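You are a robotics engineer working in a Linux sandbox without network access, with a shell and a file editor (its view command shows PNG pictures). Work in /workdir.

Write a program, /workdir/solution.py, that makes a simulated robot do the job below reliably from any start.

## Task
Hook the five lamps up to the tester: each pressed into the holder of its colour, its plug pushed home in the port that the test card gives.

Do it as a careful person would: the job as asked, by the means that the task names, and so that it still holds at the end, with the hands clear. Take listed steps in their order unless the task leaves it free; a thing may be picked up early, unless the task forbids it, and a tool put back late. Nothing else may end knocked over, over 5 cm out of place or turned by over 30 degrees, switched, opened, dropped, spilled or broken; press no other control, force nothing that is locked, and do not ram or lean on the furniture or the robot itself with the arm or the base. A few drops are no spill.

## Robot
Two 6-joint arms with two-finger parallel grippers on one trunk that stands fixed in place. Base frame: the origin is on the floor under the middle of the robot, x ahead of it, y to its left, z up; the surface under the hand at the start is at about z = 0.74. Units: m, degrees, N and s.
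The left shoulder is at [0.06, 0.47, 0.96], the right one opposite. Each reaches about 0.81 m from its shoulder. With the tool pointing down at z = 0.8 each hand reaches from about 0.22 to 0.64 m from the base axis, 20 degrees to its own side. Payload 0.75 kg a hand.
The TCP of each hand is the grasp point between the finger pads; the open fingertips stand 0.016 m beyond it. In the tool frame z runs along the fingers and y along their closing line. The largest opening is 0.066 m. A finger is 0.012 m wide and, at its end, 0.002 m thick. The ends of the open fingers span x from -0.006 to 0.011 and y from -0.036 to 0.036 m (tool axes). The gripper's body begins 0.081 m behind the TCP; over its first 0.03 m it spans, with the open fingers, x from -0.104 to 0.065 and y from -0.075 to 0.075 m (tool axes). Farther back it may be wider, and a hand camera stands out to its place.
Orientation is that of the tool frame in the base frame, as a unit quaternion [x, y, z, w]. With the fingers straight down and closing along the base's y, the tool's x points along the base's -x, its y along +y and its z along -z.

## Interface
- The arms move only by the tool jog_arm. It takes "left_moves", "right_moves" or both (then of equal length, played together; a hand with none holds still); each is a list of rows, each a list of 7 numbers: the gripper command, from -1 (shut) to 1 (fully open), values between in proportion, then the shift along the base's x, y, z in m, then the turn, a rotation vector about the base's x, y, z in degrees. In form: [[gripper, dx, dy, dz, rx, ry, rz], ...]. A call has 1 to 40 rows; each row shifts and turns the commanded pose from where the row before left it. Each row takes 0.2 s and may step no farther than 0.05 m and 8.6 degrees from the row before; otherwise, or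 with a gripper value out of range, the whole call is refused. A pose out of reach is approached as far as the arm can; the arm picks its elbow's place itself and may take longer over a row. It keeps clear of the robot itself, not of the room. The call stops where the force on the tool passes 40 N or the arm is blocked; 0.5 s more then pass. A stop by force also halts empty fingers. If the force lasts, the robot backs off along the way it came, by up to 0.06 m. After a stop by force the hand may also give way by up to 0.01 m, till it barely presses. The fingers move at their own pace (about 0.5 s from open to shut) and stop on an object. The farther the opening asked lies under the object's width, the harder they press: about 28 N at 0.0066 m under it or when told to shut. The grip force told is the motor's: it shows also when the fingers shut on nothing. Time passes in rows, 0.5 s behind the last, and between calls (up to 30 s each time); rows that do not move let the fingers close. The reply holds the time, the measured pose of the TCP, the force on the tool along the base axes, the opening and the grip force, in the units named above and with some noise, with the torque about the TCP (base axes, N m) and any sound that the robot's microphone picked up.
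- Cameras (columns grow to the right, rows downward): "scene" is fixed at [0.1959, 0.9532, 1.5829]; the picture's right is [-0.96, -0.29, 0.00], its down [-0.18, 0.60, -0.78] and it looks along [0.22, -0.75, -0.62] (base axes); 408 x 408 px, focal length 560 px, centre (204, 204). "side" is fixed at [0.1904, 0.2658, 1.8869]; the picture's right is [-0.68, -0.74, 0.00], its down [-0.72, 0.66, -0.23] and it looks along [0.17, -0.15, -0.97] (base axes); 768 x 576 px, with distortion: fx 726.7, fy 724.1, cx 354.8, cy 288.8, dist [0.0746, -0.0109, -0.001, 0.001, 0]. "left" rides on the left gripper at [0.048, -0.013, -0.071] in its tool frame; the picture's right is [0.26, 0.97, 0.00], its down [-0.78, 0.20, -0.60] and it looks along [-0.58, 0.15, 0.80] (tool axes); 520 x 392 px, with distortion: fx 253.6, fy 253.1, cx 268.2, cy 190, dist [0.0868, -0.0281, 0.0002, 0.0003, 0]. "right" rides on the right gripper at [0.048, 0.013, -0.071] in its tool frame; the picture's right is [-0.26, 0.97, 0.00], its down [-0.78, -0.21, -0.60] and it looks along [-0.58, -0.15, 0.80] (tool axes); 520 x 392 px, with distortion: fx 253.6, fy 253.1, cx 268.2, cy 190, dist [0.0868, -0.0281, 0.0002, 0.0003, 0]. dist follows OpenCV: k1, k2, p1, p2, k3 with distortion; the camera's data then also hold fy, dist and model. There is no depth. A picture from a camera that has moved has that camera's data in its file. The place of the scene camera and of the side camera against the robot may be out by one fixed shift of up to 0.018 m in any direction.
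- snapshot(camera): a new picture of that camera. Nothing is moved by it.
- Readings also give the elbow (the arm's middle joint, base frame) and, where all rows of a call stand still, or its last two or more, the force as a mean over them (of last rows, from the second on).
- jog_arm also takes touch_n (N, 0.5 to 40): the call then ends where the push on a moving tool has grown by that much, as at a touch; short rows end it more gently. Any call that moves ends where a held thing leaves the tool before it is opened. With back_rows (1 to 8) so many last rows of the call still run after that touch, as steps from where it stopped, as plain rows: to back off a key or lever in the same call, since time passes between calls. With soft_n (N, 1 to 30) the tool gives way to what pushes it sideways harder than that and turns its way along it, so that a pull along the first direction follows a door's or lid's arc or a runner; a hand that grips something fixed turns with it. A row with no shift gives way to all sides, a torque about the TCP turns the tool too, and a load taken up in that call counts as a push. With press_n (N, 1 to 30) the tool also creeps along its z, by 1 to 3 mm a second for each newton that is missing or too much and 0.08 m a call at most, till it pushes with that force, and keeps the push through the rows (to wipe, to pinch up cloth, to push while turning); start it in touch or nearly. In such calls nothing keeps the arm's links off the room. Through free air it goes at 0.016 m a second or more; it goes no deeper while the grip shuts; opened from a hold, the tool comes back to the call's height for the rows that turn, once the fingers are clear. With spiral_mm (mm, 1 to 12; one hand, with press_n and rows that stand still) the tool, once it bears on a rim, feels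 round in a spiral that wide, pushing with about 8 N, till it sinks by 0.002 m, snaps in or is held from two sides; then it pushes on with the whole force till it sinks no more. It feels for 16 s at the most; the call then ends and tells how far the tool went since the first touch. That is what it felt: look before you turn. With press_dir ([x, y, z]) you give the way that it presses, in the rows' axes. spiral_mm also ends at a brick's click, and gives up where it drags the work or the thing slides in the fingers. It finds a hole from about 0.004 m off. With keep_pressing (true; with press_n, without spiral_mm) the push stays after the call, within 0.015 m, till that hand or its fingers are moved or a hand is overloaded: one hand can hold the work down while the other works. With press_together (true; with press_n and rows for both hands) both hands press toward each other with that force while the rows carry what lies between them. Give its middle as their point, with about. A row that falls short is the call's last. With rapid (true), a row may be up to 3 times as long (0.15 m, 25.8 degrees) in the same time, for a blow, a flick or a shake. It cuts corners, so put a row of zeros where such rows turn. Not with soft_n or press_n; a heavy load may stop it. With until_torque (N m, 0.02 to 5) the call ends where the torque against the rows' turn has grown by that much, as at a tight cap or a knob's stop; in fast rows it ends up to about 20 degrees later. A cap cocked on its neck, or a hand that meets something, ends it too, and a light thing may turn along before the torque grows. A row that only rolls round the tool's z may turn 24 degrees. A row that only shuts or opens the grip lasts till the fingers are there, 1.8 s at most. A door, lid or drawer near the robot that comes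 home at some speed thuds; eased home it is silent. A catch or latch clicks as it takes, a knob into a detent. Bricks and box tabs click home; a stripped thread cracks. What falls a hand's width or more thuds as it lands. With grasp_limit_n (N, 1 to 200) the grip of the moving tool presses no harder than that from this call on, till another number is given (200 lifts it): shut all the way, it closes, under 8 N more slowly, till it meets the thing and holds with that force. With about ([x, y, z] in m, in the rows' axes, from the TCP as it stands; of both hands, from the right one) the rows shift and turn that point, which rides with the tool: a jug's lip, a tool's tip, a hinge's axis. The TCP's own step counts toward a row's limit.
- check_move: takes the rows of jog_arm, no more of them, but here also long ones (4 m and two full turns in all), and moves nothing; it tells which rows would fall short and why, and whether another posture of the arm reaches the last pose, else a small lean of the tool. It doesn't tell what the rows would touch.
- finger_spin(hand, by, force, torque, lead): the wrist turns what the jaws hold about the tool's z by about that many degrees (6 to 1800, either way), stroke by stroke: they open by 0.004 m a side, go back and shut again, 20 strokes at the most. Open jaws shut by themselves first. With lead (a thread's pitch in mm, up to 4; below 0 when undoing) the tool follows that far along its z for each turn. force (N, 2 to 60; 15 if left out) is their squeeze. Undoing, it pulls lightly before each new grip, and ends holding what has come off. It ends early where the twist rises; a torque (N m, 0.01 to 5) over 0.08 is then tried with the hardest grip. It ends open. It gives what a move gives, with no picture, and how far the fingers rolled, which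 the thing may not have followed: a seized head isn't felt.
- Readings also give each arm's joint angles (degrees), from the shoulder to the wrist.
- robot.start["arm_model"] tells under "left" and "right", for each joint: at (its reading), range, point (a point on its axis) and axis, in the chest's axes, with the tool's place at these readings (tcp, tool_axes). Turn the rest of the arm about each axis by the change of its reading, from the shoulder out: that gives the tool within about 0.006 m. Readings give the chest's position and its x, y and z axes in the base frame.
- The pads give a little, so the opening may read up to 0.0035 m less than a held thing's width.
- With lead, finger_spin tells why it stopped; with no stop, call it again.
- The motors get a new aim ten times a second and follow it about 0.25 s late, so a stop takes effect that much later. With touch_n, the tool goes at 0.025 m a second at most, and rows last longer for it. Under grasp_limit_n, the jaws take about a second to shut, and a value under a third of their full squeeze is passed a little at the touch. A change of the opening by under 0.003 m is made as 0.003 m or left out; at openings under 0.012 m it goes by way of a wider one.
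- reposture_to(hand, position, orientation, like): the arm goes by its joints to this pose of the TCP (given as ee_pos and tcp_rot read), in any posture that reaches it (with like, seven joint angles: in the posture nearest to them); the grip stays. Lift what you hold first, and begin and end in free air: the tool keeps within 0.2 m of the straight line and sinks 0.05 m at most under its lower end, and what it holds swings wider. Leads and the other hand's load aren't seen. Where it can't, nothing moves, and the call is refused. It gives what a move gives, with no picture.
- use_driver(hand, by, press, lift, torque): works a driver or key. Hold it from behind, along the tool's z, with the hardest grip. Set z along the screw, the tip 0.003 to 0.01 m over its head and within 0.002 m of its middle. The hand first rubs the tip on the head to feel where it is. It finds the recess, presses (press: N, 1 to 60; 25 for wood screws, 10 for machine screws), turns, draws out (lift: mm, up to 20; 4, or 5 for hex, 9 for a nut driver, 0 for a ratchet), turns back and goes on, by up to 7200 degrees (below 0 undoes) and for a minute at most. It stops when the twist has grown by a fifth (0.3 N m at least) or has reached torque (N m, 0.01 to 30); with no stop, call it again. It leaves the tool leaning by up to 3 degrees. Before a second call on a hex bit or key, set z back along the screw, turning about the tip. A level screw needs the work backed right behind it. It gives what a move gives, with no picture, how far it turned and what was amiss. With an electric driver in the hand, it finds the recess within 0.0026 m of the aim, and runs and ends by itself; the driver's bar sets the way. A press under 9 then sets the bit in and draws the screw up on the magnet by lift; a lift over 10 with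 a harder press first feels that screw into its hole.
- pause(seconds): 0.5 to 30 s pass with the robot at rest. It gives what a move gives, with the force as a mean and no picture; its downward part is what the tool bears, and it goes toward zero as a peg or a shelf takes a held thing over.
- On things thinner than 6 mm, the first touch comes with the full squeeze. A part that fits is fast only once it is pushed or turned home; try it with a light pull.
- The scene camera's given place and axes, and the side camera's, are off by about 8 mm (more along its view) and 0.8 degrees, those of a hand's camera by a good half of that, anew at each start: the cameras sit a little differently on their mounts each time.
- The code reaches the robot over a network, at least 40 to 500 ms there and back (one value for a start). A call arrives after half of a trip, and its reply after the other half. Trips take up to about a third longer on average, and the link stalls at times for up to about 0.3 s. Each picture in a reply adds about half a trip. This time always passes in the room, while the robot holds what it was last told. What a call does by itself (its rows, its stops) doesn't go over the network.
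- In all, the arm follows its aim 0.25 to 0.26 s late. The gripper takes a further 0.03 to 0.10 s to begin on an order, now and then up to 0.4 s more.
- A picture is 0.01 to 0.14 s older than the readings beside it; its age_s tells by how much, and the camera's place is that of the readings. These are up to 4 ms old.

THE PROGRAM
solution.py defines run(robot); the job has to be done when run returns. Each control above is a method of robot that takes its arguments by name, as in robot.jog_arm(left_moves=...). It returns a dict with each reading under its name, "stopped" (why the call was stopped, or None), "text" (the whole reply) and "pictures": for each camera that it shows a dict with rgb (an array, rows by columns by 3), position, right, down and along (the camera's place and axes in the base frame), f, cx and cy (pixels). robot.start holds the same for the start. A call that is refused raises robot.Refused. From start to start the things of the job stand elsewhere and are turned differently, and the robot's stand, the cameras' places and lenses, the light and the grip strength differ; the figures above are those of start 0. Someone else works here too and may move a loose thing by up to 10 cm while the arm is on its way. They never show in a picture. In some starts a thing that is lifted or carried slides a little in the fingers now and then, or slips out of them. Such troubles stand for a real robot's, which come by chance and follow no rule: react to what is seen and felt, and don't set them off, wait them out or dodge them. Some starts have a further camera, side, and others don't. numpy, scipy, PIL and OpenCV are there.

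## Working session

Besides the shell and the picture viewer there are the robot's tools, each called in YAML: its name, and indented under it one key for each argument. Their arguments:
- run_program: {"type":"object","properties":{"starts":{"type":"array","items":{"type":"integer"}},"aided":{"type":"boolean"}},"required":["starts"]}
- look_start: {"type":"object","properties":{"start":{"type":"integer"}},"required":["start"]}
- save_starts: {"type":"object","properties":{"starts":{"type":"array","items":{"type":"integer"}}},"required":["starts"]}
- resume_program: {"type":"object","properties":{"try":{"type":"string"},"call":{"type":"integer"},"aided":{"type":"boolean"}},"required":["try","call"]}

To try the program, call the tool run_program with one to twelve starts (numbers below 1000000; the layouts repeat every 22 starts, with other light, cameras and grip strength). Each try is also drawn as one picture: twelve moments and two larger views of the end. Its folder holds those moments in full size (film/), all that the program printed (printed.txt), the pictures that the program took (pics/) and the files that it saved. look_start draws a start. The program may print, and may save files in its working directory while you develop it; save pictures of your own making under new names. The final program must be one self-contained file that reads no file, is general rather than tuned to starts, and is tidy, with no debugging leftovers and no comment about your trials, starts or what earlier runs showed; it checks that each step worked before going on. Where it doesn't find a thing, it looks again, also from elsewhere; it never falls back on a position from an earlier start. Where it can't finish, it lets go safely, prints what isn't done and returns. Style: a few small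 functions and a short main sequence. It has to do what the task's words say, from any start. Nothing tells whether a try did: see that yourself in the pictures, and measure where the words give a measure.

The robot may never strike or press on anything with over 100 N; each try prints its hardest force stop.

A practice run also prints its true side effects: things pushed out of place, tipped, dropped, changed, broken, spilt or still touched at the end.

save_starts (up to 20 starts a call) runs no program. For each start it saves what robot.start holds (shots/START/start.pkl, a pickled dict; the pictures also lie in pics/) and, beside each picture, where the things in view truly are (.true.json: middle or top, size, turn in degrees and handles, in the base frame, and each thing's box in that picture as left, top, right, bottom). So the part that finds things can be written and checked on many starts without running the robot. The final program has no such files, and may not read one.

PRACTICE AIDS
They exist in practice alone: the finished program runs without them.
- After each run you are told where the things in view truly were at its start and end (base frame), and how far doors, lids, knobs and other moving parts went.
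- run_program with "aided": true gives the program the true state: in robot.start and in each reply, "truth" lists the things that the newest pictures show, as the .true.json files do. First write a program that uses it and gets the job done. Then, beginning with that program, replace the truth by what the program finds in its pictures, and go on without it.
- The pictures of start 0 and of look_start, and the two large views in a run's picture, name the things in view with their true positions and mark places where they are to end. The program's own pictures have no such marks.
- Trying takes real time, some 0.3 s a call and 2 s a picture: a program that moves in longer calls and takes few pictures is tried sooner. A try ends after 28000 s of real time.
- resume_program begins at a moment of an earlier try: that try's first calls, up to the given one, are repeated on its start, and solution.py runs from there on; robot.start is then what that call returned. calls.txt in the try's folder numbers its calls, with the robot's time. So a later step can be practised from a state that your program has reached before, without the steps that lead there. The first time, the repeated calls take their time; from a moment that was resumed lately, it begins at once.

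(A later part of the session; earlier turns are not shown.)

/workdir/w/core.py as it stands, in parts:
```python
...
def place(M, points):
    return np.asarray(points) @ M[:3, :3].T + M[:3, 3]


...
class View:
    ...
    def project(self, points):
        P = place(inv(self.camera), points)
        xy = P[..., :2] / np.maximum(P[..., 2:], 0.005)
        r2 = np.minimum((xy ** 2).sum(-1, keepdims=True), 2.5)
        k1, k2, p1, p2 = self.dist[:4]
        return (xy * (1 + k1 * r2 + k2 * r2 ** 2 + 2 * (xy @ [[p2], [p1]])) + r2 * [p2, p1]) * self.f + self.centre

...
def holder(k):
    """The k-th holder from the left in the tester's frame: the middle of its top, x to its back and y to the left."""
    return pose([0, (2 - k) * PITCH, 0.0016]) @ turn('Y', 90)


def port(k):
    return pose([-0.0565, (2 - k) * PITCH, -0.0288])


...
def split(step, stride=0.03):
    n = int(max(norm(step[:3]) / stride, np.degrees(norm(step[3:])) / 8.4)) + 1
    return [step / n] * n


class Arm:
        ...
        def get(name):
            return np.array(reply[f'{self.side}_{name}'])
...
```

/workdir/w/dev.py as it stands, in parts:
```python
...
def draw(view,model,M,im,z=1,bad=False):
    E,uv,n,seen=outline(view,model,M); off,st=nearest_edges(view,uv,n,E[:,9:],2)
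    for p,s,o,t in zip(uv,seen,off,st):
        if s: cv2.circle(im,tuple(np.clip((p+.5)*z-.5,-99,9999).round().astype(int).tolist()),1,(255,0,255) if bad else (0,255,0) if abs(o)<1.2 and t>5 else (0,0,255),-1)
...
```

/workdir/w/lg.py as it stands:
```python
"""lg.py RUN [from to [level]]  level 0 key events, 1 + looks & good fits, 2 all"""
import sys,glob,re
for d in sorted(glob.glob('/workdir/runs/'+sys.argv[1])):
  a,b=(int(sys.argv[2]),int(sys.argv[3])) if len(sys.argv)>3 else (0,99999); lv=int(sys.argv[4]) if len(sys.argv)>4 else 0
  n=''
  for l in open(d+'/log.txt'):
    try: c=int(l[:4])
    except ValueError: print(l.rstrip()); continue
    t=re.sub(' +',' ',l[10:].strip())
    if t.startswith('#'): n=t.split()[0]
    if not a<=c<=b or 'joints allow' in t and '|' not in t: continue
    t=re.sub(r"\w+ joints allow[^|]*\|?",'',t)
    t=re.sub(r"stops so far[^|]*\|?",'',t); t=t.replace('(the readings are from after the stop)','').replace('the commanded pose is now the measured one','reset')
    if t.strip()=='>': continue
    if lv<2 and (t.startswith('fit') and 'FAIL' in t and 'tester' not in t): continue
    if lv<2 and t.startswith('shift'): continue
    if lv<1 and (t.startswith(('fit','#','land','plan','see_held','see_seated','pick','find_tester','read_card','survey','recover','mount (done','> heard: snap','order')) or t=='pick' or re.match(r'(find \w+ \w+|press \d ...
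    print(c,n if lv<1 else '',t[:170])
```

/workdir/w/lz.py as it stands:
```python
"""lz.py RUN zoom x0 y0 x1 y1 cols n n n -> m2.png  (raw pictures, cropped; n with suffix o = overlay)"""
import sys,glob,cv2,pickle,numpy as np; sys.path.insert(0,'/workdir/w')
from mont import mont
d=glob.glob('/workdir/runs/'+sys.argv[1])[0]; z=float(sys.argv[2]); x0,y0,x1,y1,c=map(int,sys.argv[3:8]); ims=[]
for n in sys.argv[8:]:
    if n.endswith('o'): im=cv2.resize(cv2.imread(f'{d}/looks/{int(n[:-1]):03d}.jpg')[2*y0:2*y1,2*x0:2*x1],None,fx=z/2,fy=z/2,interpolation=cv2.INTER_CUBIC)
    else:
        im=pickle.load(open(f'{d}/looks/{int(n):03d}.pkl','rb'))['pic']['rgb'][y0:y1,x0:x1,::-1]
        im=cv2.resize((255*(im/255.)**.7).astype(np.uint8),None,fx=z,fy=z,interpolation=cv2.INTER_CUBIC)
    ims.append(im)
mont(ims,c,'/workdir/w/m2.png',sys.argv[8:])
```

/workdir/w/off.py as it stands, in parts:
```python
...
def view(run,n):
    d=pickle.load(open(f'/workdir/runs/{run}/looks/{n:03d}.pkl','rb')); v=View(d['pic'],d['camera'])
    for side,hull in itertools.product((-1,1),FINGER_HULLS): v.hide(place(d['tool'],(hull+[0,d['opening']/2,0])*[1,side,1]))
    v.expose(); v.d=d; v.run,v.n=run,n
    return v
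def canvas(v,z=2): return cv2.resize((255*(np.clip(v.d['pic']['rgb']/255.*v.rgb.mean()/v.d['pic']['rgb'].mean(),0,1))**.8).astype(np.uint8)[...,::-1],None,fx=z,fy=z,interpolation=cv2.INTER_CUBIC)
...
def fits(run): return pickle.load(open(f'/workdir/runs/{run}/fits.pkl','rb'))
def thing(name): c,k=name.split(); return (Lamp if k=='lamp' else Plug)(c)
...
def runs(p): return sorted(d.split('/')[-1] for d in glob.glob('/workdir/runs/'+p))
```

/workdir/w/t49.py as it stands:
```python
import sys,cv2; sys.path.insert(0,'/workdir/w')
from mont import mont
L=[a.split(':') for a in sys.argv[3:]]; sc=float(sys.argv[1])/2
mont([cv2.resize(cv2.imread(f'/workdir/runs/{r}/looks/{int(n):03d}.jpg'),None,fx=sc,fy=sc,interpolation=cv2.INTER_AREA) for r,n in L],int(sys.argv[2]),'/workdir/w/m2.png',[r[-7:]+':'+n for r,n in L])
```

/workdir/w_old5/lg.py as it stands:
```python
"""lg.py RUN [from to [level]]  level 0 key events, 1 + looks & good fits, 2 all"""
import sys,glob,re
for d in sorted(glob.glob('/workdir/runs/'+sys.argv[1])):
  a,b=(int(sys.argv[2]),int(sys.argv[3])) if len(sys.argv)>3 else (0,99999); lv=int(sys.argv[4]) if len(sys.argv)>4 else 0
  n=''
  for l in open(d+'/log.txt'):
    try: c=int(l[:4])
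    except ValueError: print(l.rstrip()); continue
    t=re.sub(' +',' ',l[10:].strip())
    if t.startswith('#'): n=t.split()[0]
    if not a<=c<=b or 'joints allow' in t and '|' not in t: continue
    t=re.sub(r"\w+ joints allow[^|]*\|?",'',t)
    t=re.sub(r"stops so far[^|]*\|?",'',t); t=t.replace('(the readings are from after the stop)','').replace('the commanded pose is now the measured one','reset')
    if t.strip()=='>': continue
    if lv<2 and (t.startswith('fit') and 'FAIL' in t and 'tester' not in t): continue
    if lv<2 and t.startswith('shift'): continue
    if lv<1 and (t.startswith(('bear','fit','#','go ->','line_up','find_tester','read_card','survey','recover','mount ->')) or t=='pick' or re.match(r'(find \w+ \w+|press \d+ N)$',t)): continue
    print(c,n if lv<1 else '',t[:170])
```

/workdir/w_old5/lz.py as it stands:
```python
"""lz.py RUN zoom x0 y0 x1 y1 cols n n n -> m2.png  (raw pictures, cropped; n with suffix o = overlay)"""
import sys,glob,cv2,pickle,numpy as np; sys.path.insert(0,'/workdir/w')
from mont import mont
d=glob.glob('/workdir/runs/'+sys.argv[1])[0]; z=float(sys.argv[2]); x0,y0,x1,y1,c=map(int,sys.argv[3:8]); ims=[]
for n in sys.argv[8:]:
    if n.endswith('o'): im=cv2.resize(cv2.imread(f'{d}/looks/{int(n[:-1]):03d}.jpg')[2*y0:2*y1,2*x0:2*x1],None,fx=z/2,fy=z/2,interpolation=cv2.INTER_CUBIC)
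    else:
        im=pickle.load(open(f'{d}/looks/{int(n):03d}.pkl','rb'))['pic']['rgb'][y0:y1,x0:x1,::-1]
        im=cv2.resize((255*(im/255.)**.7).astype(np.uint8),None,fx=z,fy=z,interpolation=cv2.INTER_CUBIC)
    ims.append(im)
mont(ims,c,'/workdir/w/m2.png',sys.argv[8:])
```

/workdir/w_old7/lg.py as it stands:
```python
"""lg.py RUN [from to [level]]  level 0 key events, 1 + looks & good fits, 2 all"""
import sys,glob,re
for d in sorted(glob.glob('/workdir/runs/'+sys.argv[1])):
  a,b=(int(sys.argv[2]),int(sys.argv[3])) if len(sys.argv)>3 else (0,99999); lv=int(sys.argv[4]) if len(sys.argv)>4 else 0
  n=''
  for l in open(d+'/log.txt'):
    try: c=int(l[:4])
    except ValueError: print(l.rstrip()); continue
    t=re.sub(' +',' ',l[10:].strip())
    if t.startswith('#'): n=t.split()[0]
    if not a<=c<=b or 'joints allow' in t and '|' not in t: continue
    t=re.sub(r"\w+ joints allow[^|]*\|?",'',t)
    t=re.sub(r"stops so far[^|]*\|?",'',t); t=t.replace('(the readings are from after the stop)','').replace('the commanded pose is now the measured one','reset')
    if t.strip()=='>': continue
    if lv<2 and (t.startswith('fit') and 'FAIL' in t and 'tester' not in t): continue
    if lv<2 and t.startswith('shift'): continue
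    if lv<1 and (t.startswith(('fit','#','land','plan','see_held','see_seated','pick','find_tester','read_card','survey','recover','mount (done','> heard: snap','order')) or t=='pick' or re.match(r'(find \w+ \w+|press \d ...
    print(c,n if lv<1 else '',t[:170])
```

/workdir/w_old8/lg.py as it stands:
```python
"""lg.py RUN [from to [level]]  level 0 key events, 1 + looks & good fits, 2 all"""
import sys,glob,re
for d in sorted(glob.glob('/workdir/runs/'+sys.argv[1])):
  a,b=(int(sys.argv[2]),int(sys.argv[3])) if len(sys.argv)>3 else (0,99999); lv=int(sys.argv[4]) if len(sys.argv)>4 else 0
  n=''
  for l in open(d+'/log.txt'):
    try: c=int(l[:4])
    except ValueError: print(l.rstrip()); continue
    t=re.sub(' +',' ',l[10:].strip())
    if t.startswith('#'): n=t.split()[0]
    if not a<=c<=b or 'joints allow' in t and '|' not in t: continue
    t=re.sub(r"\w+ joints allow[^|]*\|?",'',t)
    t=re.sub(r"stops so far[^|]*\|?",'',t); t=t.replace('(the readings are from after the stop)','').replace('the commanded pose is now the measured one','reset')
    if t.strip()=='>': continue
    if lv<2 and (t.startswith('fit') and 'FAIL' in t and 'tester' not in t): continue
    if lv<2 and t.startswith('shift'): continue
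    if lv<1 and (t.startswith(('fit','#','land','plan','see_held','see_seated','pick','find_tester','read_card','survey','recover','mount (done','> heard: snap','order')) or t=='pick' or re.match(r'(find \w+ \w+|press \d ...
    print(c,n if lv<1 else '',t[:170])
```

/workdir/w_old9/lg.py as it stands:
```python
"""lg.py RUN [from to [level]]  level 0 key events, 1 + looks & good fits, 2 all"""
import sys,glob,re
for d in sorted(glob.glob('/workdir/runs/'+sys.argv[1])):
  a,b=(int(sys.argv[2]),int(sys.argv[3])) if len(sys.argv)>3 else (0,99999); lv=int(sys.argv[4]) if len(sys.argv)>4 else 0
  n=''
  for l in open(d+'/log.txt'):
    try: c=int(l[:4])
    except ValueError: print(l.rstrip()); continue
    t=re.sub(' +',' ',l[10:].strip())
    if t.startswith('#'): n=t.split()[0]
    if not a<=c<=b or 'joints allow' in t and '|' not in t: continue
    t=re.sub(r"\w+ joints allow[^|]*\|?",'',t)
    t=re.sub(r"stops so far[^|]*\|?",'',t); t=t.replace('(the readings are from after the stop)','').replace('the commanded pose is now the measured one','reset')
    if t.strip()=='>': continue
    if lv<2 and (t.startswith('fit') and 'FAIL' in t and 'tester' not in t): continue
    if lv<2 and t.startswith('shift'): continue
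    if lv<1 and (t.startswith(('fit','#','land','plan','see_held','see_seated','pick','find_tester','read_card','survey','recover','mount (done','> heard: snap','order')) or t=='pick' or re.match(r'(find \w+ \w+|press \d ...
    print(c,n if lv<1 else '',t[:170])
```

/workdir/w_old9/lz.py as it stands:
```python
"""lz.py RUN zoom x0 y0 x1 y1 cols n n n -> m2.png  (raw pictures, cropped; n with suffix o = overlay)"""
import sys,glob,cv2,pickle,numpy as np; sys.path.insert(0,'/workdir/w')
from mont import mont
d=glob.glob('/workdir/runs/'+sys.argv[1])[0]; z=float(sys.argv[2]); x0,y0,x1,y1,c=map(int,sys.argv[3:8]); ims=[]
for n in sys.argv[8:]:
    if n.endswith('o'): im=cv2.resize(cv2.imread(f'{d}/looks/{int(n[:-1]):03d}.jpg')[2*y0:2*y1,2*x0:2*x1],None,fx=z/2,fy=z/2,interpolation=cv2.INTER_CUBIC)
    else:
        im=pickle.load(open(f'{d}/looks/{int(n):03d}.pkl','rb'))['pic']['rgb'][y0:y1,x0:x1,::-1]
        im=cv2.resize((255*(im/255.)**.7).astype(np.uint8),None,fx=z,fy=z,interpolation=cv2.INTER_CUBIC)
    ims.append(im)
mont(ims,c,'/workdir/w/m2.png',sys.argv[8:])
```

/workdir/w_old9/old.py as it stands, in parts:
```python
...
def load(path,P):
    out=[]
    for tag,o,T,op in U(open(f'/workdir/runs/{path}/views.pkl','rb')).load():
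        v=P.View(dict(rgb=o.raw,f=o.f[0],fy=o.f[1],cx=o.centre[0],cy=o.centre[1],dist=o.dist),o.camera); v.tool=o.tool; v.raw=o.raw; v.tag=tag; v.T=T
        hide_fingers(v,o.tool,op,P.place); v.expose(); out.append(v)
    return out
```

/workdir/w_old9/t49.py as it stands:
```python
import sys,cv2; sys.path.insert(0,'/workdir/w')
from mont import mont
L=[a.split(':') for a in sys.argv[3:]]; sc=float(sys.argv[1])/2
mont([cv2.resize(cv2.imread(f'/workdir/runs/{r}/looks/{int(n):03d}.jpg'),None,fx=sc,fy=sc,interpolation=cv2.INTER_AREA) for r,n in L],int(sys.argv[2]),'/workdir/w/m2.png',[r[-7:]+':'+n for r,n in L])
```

View /workdir/w/m2.png

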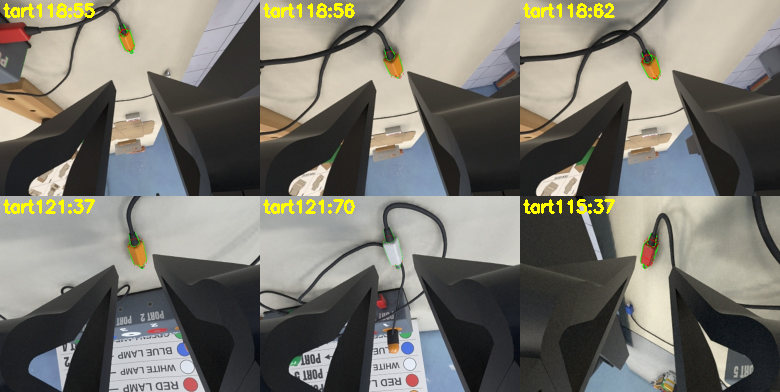

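```bash
cd /workdir/w; cat ../runs/03[67]*/log.txt | grep -o "pick -> opening 0.01[0-5][0-9]*" | cut -d' ' -f4 | sort | uniq -c | tr '\n' ' '; echo; python3 lg.py 037_start126 388 560 0 | grep -v brace | cut -c1-170; python3 lz.py 037_start126 1.0 140 0 420 200 3 85o 88o 90o 93o 98o 103o
```

```text
      2 0.0106       7 0.0107      56 0.0108      69 0.0109      14 0.011       5 0.0112       1 0.0113       1 0.0115 
388 #79 mount =========== white plug
390 #80 find -> (299,300,739 h128 e-0) true [0.295, 0.293, 0.746] tilt 90
392 #81 approach -> left cost 2.97 angle 25 rolls 10,-10 goal (-56,-96,-29 h0 e0)
399 #83 reconsider left cost 2.97 angle 25 rolls 10,-20 goal (-56,-96,-29 h0 e0)
407 #85 poke MISS (-0.4 0.5 0.5) (2.5 -2.3 0.3) q51,75 slip -1,15
419 #88 poke in (-2.2 -0.2 0.2) (3.2 -1.2 0.2) q51,76 slip -1,16
419 #88 hold_down right y -96
437 #89 > stopped in row 4 (left hand): the arm was blocked; reset
439 #89 push FAIL 25.1N 3.2 3.4 3.4 3.4 3.4 3.5 3.5 3.9 4.0 (4.0 -2.5 -1.6) F [14 15 18 16 19 23 23 23]
451 #93 poke in (-1.5 -0.6 0.5) (3.6 -2.4 -0.3) q52,72 slip 0,11
451 #93 hold_down right y -96
469 #94 > stopped in row 4 (left hand): the arm was blocked; reset
471 #94 push FAIL 25.1N 3.6 4.1 4.2 4.3 4.3 4.5 4.7 4.9 5.2 (5.2 -3.8 -2.9) F [10 10 25 22 22 22 28 28]
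484 #98 poke in (-2.5 1.1 -0.8) (3.3 -0.7 -1.3) q50,72 slip 0,2
484 #98 hold_down right y -96
501 #99 > stopped in row 3 (left hand): the arm was blocked; reset
503 #99 push FAIL 25.1N 3.3 3.6 3.6 3.8 4.0 4.0 4.0 4.2 4.6 (4.6 -2.4 -2.4) F [11 21 14 19 20 22 25 23]
514 #103 poke MISS (-2.7 0.0 1.1) (2.2 -2.1 0.6) q53,63 slip -1,-15
515 #103 !! SETBACK the white plug did not go into its socket
515 #103 PRINT the white plug did not go into its socket; trying again
516 #103 set_down
523 #104 set_down -> (297,-40,755 h-41 e2)
528 #105 find -> (305,-45,743 h-39 e-3) true [0.288, -0.04, 0.753] tilt 81 rel [-132. -51. -15.]
530 #106 approach -> right cost 0.64 angle 25 rolls 0,0 goal (-56,-96,-29 h0 e0)
546 #110 poke MISS (-1.8 0.6 0.5) (0.8 3.0 0.1) q34,101 slip 1,-1
557 #113 poke in (-2.2 0.2 0.6) (4.9 -0.1 0.1) q34,100 slip 2,-1
557 #113 hold_down left y -96
```

View /workdir/w/m2.png

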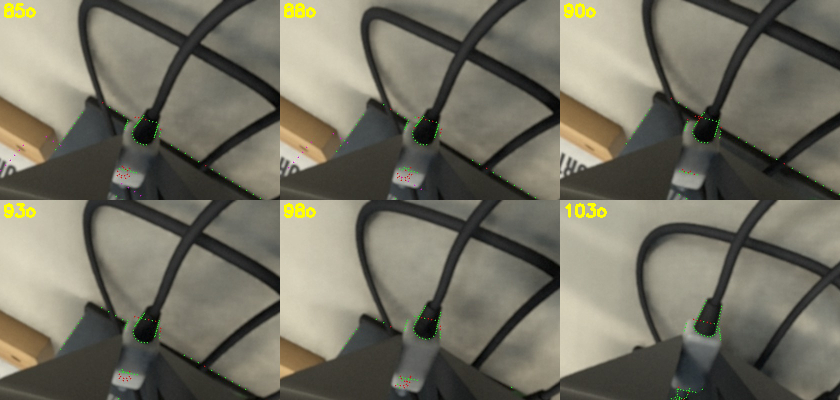

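```bash
cd /workdir/w; cat > t76.py <<'E'
from off import *
ims=[]
for a in sys.argv[1:]:
    r,n=a.split(':'); run=runs('*'+r if '_' not in r else r)[-1]; n=int(n); v=view(run,n); F=[x for x in fits(run) if x[0]==n]
    h=max([x for x in F if x[1] not in('tester','finger')],key=lambda x:x[5]); T=max([x for x in F if x[1]=='tester'],key=lambda x:x[5],default=None)
    t=thing(h[1]); z=4; im=canvas(v,z); im=(255*(im/255)**.7).astype(np.uint8); M=h[2] if h[4] is None else h[4]; draw(v,t.model,M,im,z)
    c=(v.project(place(M,-.008*X))*z).astype(int)
    if T and T[4] is not None:
        for k in range(5):
            for S in (port(k),holder(k)): cv2.drawMarker(im,tuple(np.clip(v.project((T[4]@S)[:3,3])*z+1.5,-99,9999).astype(int).tolist()),(0,255,255),0,10)
    cv2.drawMarker(im,tuple((v.project(place(M,t.PIN*X))*z+1.5).astype(int).tolist()),(255,255,0),1,10)
    im=cv2.copyMakeBorder(im,190,190,190,190,0)[c[1]:c[1]+380,c[0]+30:c[0]+350].copy()
    cv2.putText(im,f'{r}:{n} {h[5]:.2f} T{T[5] if T else 0:.2f}',(3,18),0,.6,(0,255,255),2); ims.append(im)
ims+=[0*ims[0]]*(-len(ims)%4); cv2.imwrite('m2.png',np.vstack([np.hstack(ims[i:i+4]) for i in range(0,len(ims),4)]))
E
python3 t76.py start126:82 start126:83 start126:85 start126:88 start126:93 start126:98 start126:103 start126:113; python3 lg.py 037_start126 392 420 2 | grep -v "land" | cut -c1-110
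```

```text
392  #81 look left [350. 266. 838.] [ 35. 30. 96. 0. 81. 160.]
392  fit tester 0.00 (408,4,798 h-1 e2) FAIL
392  fit tester 0.00 (372,25,763 h-6 e-8) FAIL
392  fit white plug 0.68 (289,305,741 h130 e-1) d[-0.2 0.2 -4.9 3.6 1.3 -1.6]
392  fit white plug 0.67 (290,305,742 h130 e-2) d[-0.9 -0.1 -4.2 4.4 1.8 -1.7]
392  fit white plug 0.67 (293,302,746 h131 e-3) d[-5.1 -0.7 0.3 -18.8 1.9 -2.2]
392  fit white plug 0.59 (285,307,737 h137 e-22) d[6.0 2.2 0.1 18.8 -7.1 5.5]
392  fit white plug 0.62 (286,306,737 h135 e-22) d[5.2 1.8 -1.3 -31.0 -5.6 6.6]
392  fit white plug 0.31 (326,246,746 h-72 e0) FAIL
392  fit white plug 0.30 (326,246,746 h-72 e0) FAIL
392  fit white plug 0.21 (326,246,746 h-72 e-0) FAIL
392  fit white plug 0.46 (325,247,740 h-72 e-30) FAIL
392  fit white plug 0.36 (325,247,740 h-72 e-30) FAIL
392  fit white plug 0.24 (322,310,746 h72 e0) FAIL
392  fit white plug 0.26 (322,310,746 h72 e0) FAIL
392  fit white plug 0.16 (322,310,746 h72 e0) FAIL
392  fit white plug 0.28 (321,309,740 h72 e-30) FAIL
392  fit white plug 0.16 (321,309,740 h72 e-30) FAIL
392  fit white plug 0.67 (289,305,741 h131 e-2) d[-0.5 1.2 -4.6 3.6 1.3 3.0]
392  fit white plug 0.68 (290,305,742 h130 e-2) d[-1.0 0.8 -4.1 3.4 1.3 2.7]
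392  fit white plug 0.63 (292,303,745 h132 e-2) d[-3.9 -0.4 -1.2 -23.7 3.9 2.5]
392  fit white plug 0.59 (286,307,737 h136 e-22) d[5.2 3.3 0.1 17.2 -6.5 9.4]
392  fit white plug 0.62 (287,306,739 h136 e-22) d[3.0 2.5 -1.4 -25.4 -2.2 11.4]
392  fit white plug 0.28 (314,268,746 h128 e-0) FAIL
392  fit white plug 0.26 (314,268,746 h128 e-0) FAIL
392  fit white plug 0.27 (314,268,746 h128 e-0) FAIL
392  fit white plug 0.23 (315,267,740 h128 e-30) FAIL
392  fit white plug 0.60 (314,281,744 h144 e-48) d[7.9 2.0 11.9 -6.1 21.8 -4.4]
392  fit white plug 0.67 (295,301,747 h131 e-4) d[3.6 15.9 1.5 6.5 3.7 3.2]
392  fit white plug 0.65 (296,301,748 h131 e-4) d[3.0 15.8 2.1 8.4 4.0 3.2]
392  fit white plug 0.62 (302,298,752 h130 e-12) d[-3.7 13.1 -5.0 0.9 10.0 -6.1]
392  fit white plug 0.64 (299,289,733 h146 e-39) d[-3.0 20.4 -9.4 17.8 12.4 12.5]
392  fit white plug 0.30 (311,307,740 h128 e-30) FAIL
392  plan -> left cost 2.97 angle 25 rolls 10,-10 goal (-56,-96,-29 h0 e0)
392  approach -> left cost 2.97 angle 25 rolls 10,-10 goal (-56,-96,-29 h0 e0)
394  #82 look left [317. 288. 788.] [ 34. 30. 108. 3. 68. 161.]
394  fit white plug 0.74 (288,304,743 h129 e-0) d[-0.5 2.3 1.6 -0.0 -1.1 -1.4]
394  fit white plug 0.75 (288,304,743 h129 e-0) d[-0.3 2.4 1.4 0.3 -1.2 -1.4]
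394  fit white plug 0.63 (288,303,743 h130 e-0) d[-0.9 3.0 -0.5 3.5 -1.2 0.1]
394  fit white plug 0.52 (290,302,743 h132 e-11) d[-5.2 1.6 6.4 -1.5 -18.9 1.7]
394  fit white plug 0.60 (283,291,716 h149 e-40) d[5.0 -3.7 -23.2 -3.7 18.2 2.8]
396  pick -> opening 0.0112 off [1.3 -0.0 -0.5 0.0 0.0 -0.0]
399  #83 look left [340. -72. 899.] [ 69. 46. 54. -22. 66. 77.]
399  fit white plug 0.82 (356,-74,880 h-2 e-13) d[-1.0 0.1 -2.9 0.6 12.2 0.6]
399  see_held -> [-1.0 0.1 -2.9 0.6 12.2 0.6]
399  fit tester 0.89 (420,7,801 h-1 e2) d[12.1 3.0 2.0 -0.6 0.2 0.1]
399  reconsider left cost 2.97 angle 25 rolls 10,-20 goal (-56,-96,-29 h0 e0)
401  #84 look left [322. -86. 819.] [ 75. 47. 75. -55. 40. 118.]
401  fit white plug 0.78 (344,-92,805 h-1 e0) d[0.5 0.3 -1.3 0.4 2.1 0.5]
401  see_held -> [-0.8 0.4 -4.3 1.0 14.4 1.1]
401  fit tester 0.85 (415,2,802 h-2 e2) d[-5.0 -4.9 0.9 0.1 -0.5 -1.0]
404  #85 look left [319. -85. 783.] [ 75. 51. 76. -63. 38. 125.]
404  fit white plug 0.73 (341,-92,768 h-2 e2) d[0.2 0.1 -0.4 -0.2 0.8 0.1]
404  see_held -> [-0.6 0.5 -4.8 0.9 15.1 1.2]
404  fit tester 0.64 (415,1,801 h-2 e2) d[-0.1 -1.4 -1.1 -0.1 0.3 -0.4]
404  fit tester 0.27 (422,-20,839 h-9 e15) FAIL
407  poke MISS (-0.4 0.5 0.5) (2.5 -2.3 0.3) q51,75 slip -1,15
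411  #86 look left [316. -60. 883.] [ 75. 36. 84. -57. 42. 117.]
411  fit white plug 0.78 (338,-66,869 h-2 e3) d[-0.2 0.1 0.4 -0.1 -0.6 0.2]
411  see_held -> [-0.8 0.6 -4.3 0.7 14.5 1.4]
411  fit tester 0.85 (415,4,802 h-1 e2) d[0.4 2.8 1.1 0.4 0.2 0.9]
413  #87 look left [320. -75. 807.] [ 75. 47. 77. -58. 41. 120.]
413  fit white plug 0.83 (342,-80,793 h-1 e1) d[-0.2 0.1 -0.1 -0.2 0.5 0.2]
413  see_held -> [-1.0 0.7 -4.4 0.6 15.0 1.6]
413  fit tester 0.82 (415,2,801 h-2 e2) d[-0.7 -2.3 -0.9 -0.5 -0.2 -0.8]
416  #88 look left [318. -86. 782.] [ 76. 51. 76. -65. 38. 127.]
416  fit white plug 0.76 (340,-92,767 h-3 e1) d[0.1 0.0 -0.2 -0.1 0.7 0.0]
416  see_held -> [-1.1 0.7 -4.7 0.5 15.6 1.6]
416  fit tester 0.57 (413,1,801 h-2 e2) d[-1.5 -0.2 0.7 0.3 -0.1 0.4]
416  fit tester 0.26 (421,-18,834 h-8 e13) FAIL
419  poke in (-2.2 -0.2 0.2) (3.2 -1.2 0.2) q51,76 slip -1,16
419  hold_down right y -96
```

View /workdir/w/m2.png

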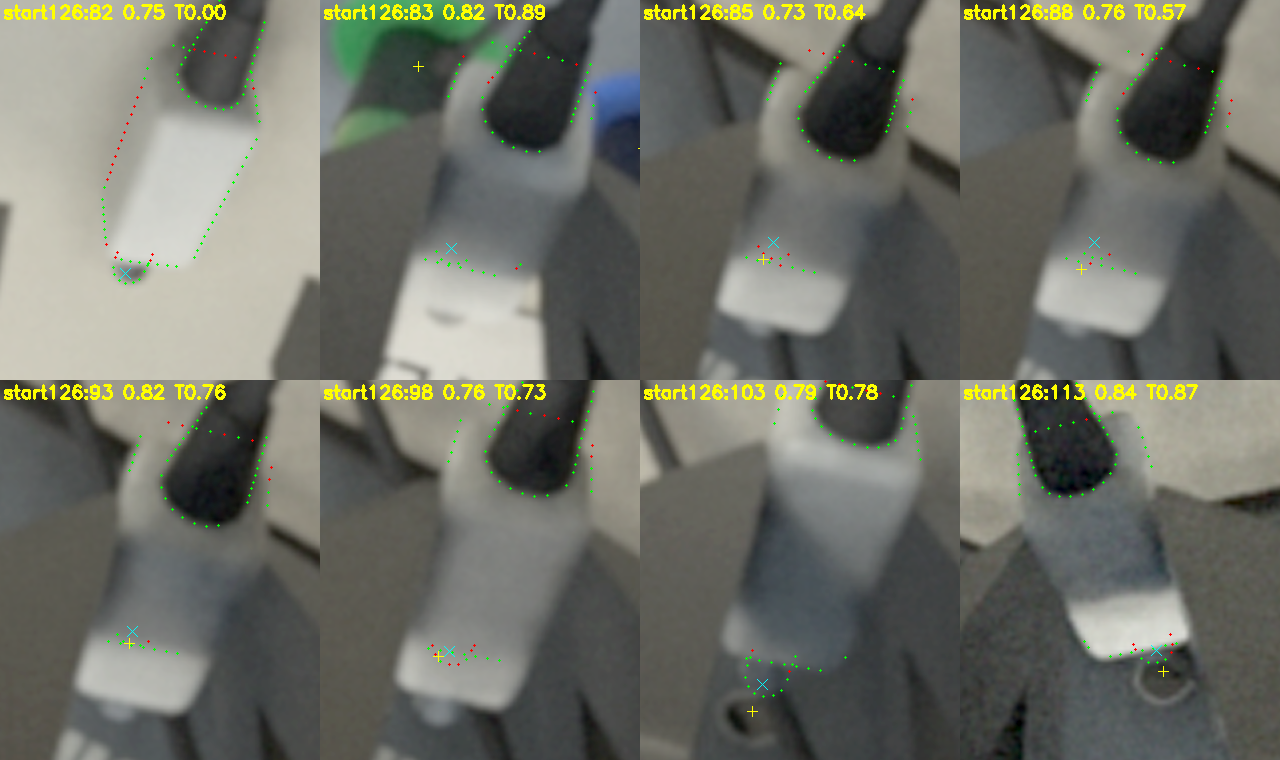

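```bash
cd /workdir/w; python3 t76.py start110:63 start116:19 start116:22 start126:55 start125:71 start115:84 start126:110 036_start7:58; python3 lg.py 037_start110 285 364 0 | grep -v brace | cut -c1-170;  python3 lg.py 037_start116 55 135 0 | grep -v brace | cut -c1-170; python3 lg.py 037_start126 230 290 0 | grep -v brace | cut -c1-170;
```

```text
288 #63 poke in (-1.9 0.7 -0.3) (6.0 0.2 -0.4) q49,72 slip 1,-1
288 #63 hold_down right y -48
306 #64 > stopped in row 8 (left hand): the force on the tool passed its limit at 40 N ; reset
308 #64 push FAIL 25.1N 6.0 7.1 8.0 8.4 10.1 10.9 11.3 11.4 11.5 11.5 (11.5 -0.3 -0.9) F [16 19 18 23 23 22 25 27 38]
314 #66 approach -> right cost 1.51 angle 30 rolls 10,10 goal (-56,-48,-29 h0 e0)
322 #67 hold_down left y -48
334 #68 push FAIL 0.0N 11.7 (11.7 0.4 5.1) F []
339 #69 approach -> left cost 1.95 angle 35 rolls 0,-10 goal (-56,-48,-29 h0 e0)
344 #70 hold_down right y -48
362 #71 push SNAP 16.1N 7.9 8.4 8.5 8.6 8.7 8.5 9.3 10.4 (10.4 2.5 0.1) F [10 7 12 25 21 17 24]
364 #71 mount =========== blue lamp
71 #19 poke MISS (-0.8 0.7 -0.4) (1.8 4.4 0.2) q58,56 slip -1,1
85 #22 poke in (-1.5 -0.4 -0.4) (4.1 -0.9 -0.6) q58,58 slip -1,0
85 #22 hold_down left y 96
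101 #23 > stopped in row 4 (right hand): the arm was blocked; reset
104 #23 push FAIL 22.8N 4.1 5.3 5.7 5.9 6.2 5.9 6.0 6.1 (6.1 -0.3 -1.5) F [28 13 20 25 19 23 20]
110 #25 approach -> left cost 1.08 angle 30 rolls -10,0 goal (-56,96,-29 h0 e0)
115 #26 hold_down right y 96
129 #27 > stopped in row 7 (left hand): the force on the tool passed its limit at 40 N ; reset
131 #27 push FAIL 16.1N 3.9 4.3 4.5 4.5 4.7 5.1 5.8 (5.8 -0.7 -0.1) F [18 20 20 20 29 28]
237 #55 poke in (-1.7 -0.3 1.2) (3.9 -1.7 0.6) q44,81 slip 3,-3
237 #55 hold_down right y 0
252 #56 > stopped in row 9 (left hand): the force on the tool passed its limit at 40 N ; reset
254 #56 push FAIL 20.2N 3.9 4.2 4.2 4.3 4.4 4.5 4.7 (4.7 -2.3 0.7) F [18 17 23 25 21 30]
266 #60 poke in (-2.3 -0.8 0.3) (5.6 0.9 -0.6) q44,81 slip 2,-1
266 #60 hold_down right y 0
280 #61 push SNAP 11.3N 5.6 6.9 8.3 11.1 (11.1 0.8 -0.9) F [17 24 22]
282 #61 mount =========== blue lamp
285 #62 approach -> right cost 0.67 angle 115 rolls 20,20 goal (0,-48,2 h0 e-90)
```

View /workdir/w/m2.png

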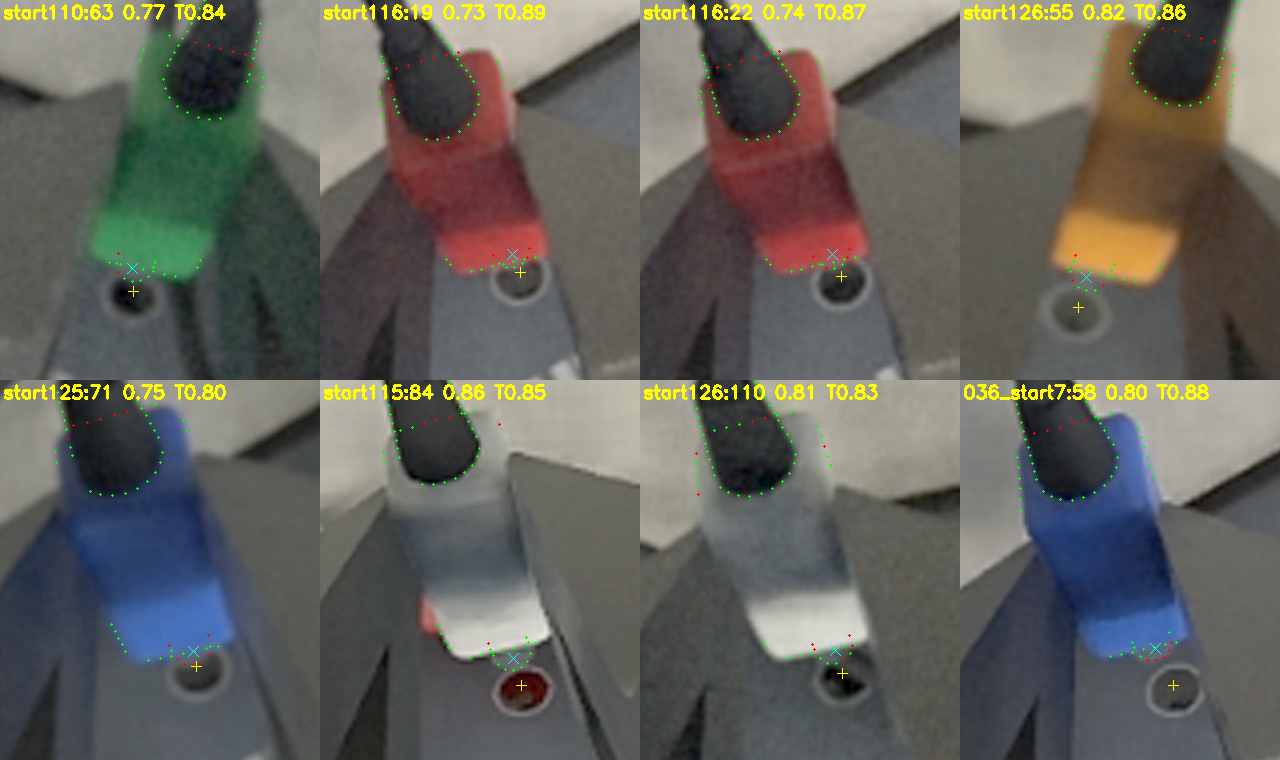

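```bash
cd /workdir/w; python3 lg.py 037_start115 100 180 0 | grep -v brace | cut -c1-150; echo; python3 lg.py 037_start115 501 570 0 | grep -v brace | cut -c1-150; echo; python3 lg.py 037_start121 271 328 0 | cut -c1-150; python3 t49.py 0.6 4 037_start115:30 037_start115:33 037_start115:34 037_start115:38 037_start115:114 037_start115:120 037_start121:61 037_start121:63 037_start121:64 037_start121:65 037_start128:21 037_start128:79
```

```text
101 #25 approach -> right cost 0.95 angle 115 rolls 0,-20 goal (0,48,2 h0 e-90)
112 #26 laid (278,-108,746 h-140 e0)
124 #29 poke in (-2.1 -0.6 -0.6) (12.0 -1.2 -1.5) q52,53 slip 0,-1
128 #29 push SNAP 11.4N 12.0 12.7 12.8 13.6 (13.6 -0.6 -1.6) F [ 7 17 21]
130 #29 mount =========== red plug
132 #30 find -> (295,-120,747 h-177 e-5) true [0.301, -0.128, 0.754] tilt 57
136 #32 approach -> right cost 1.53 angle 180 rolls -180,170 goal (-140,-80,-49 h-50 e0)
144 #33 set_down
149 #34 set_down -> (285,-34,750 h-58 e-1)
156 #36 approach -> left cost 3.89 angle 30 rolls -20,0 goal (-56,96,-29 h0 e0)
161 #37 !! SETBACK the red plug was not gripped
161 #37 PRINT the red plug was not gripped; trying again

501 #114 check -> ['red plug']
501 #114 mount =========== red plug
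503 #115 find -> (337,-137,744 h-77 e-2) true [0.331, -0.129, 0.746] tilt 90
506 #116 approach -> left cost 3.49 angle 30 rolls 10,0 goal (-56,96,-29 h0 e0)
512 #117 !! SETBACK the fingers did not get round the red plug
512 #117 PRINT the fingers did not get round the red plug; trying again
516 #118 find -> (333,-132,747 h-92 e-1) true [0.326, -0.127, 0.746] tilt 90
519 #119 approach -> left cost 4.71 angle 20 rolls 10,0 goal (-56,96,-29 h0 e0)
529 #120 > heard: pop
540 #123 poke in (-1.7 -0.2 -0.3) (4.0 0.2 -0.3) q36,96 slip -2,0
540 #123 hold_down right y 96
555 #124 push SNAP 15.9N 4.0 4.9 5.3 6.3 8.4 10.3 (10.3 -0.0 -0.4) F [21 20 20 24 30]
557 #124 check
570 #129 check -> ['white plug']

271 #56 mount =========== white lamp
274 #57 approach -> left cost 2.61 angle 130 rolls -10,50 goal (0,0,2 h0 e-90)
285 #58 laid (271,82,746 h138 e0)
295 #61 poke in (-2.0 1.0 -0.9) (7.6 1.6 -0.2) q53,56 slip -0,0
303 #61 > stopped in row 5 (left hand): the force on the tool passed its limit at 40 N ; reset
303 #61 push FAIL 22.1N 7.6 7.5 7.6 7.7 7.8 7.9 7.9 8.1 (8.1 1.1 -0.5) F [13 15 18 24 23 31 30]
309 #63 approach -> right cost 0.95 angle 110 rolls -10,-10 goal (0,0,2 h0 e-90)
320 #64 push SNAP 9.2N 8.3 9.5 10.4 10.8 11.5 (11.5 1.7 -1.9) F [ 4 11 13 15]
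322 #64 > heard: pop
322 #64 mount =========== white plug
325 #65 find -> (255,45,736 h-120 e-2) true [0.267, 0.06, 0.746] tilt 90
327 #66 approach -> left cost 0.69 angle 20 rolls 0,0 goal (-140,160,-49 h0 e0)
```

View /workdir/w/m2.png

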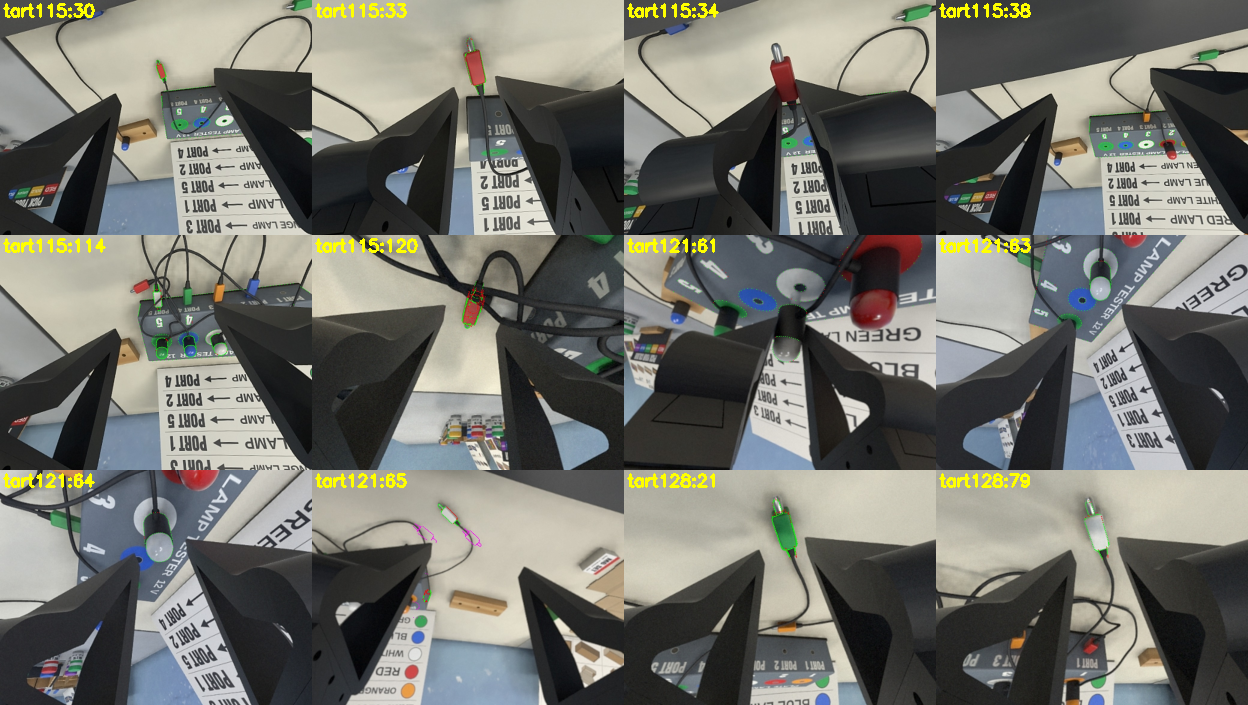

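```bash
cd /workdir/w; cat > t77.py <<'E'
from off import *
def track(run,name,a=0,b=999):
    last=None; out=[]
    for f in sorted(glob.glob(f'/workdir/runs/{run}/looks/*.pkl')):
        n=int(f[-7:-4])
        if not a<=n<=b: continue
        t=pickle.load(open(f,'rb'))['truth'].get(name)
        if t and (t['centre'],t.get('tilt'),t.get('foot_top_z'))!=last: last=(t['centre'],t.get('tilt'),t.get('foot_top_z')); out.append(f"#{n}{t['centre']}t{t.get('tilt')}y{t.get('yaw')}{t.get('foot_top_z')}")
    print(run,name,*out)
if __name__=='__main__':
    for nm in ('white plate lamp','green plate lamp','red plate lamp','green lamp plug','orange lamp plug','red lamp plug'): track('037_start121',nm,58)
    track('037_start112','green plate lamp')
E
python3 t77.py | cut -c1-900; python3 lg.py 037_start121 305 323 2 | cut -c1-140 | grep -v "fit white"; python3 -c "
import pickle; print(pickle.load(open('/workdir/runs/037_start121/looks/064.pkl','rb'))['truth']['white plate lamp'])"
```

```text
037_start121 white plate lamp #58[0.513, 0.236, 0.774]t0y-95.0[0.748, 0.8] #59[0.404, -0.049, 0.875]t3y-148.0[0.848, 0.901] #60[0.465, -0.096, 0.86]t1y-145.0[0.834, 0.886] #61[0.472, -0.097, 0.826]t1y-146.0[0.8, 0.852] #62[0.471, -0.095, 0.813]t2y-147.0[0.786, 0.839] #63[0.472, -0.096, 0.811]t4y-145.0[0.784, 0.838] #65[0.472, -0.095, 0.807]t0y-141.0[0.781, 0.833]
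037_start121 green plate lamp #58[0.484, -0.19, 0.807]t0y-116.0[0.781, 0.833] #81[0.485, -0.19, 0.807]t0y-116.0[0.781, 0.833]
037_start121 red plate lamp #58[0.465, -0.047, 0.807]t0y-48.0[0.781, 0.833] #65[0.465, -0.048, 0.807]t0y-48.0[0.781, 0.833] #96[0.465, -0.047, 0.807]t0y-47.0[0.781, 0.833]
037_start121 green lamp plug #58[0.41, -0.152, 0.766]t91y-79.0[0.759, 0.773] #96[0.41, -0.152, 0.766]t90y-79.0[0.759, 0.773]
037_start121 orange lamp plug #58[0.403, -0.104, 0.766]t90y98.0[0.759, 0.773] #62[0.403, -0.104, 0.766]t91y98.0[0.758, 0.773] #81[0.404, -0.105, 0.766]t91y98.0[0.758, 0.773] #95[0.404, -0.104, 0.766]t91y98.0[0.758, 0.773]
037_start121 red lamp plug #58[0.391, -0.009, 0.765]t93y149.0[0.758, 0.772] #61[0.391, -0.009, 0.765]t92y145.0[0.758, 0.772] #62[0.391, -0.009, 0.765]t92y134.0[0.759, 0.772] #65[0.39, -0.009, 0.766]t91y128.0[0.759, 0.772] #96[0.391, -0.009, 0.766]t91y108.0[0.759, 0.772]
037_start112 green plate lamp #1[0.541, 0.098, 0.774]t0y-79.0[0.748, 0.8] #12[0.428, -0.018, 0.869]t1y-99.0[0.843, 0.896] #13[0.52, -0.051, 0.856]t1y-111.0[0.83, 0.882] #14[0.525, -0.053, 0.827]t0y-111.0[0.801, 0.853] #15[0.523, -0.053, 0.809]t0y-120.0[0.783, 0.835] #17[0.494, -0.268, 0.87]t4y-76.0[0.843, 0.897] #18[0.56, -0.251, 0.859]t1y-78.0[0.833, 0.886] #19[0.56, -0.24, 0.828]t0y-78.0[0.801, 0.854] #20[0.558, -0.242, 0.807]t0y-78.0[0.781, 0.833] #56[0.561, -0.241, 0.807]t0y-76.0[0.781, 0.833]
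306  plan -> right cost 1.30 angle 110 rolls -10,-10 goal (0,0,2 h0 e-90)
309  #63 look right [453. -71. 908.] [ 53. 52. 40. -21. 94. 93.]
309  fit tester 0.89 (473,-89,798 h6 e1) d[1.4 2.5 -1.7 1.6 -2.6 -2.6]
309  see_seated -> white lamp [-5.8 -0.4 -0.6 -0.0 2.3 1.7] true [0.472, -0.096, 0.811] tilt 4 rel [ 1. -1. 43.]
309  approach -> right cost 0.95 angle 110 rolls -10,-10 goal (0,0,2 h0 e-90)
311  land -> off [-0.6 -0.7 0.6 -0.4 0.5 0.1]
312  #64 look right [463. -83. 863.] [ 50. 46. 59. -20. 74. 101.]
314  land -> off [0.6 -0.5 1.1 -0.7 0.7 -0.1]
315  pick -> opening 0.0199 off [1.3 -0.0 -0.7 0.0 0.0 0.0]
319  > heard: snap
320  push SNAP 9.2N 8.3 9.5 10.4 10.8 11.5 (11.5 1.7 -1.9) F [ 4 11 13 15]
322  > heard: pop
322  mount =========== white plug
322  find white plug
323  > heard: snap
{'name': 'white plate lamp', 'centre': [0.472, -0.096, 0.811], 'size': [0.021, 0.021, 0.052], 'yaw': -145.0, 'tilt': 4, 'foot_top_z': [0.784, 0.838]}
```

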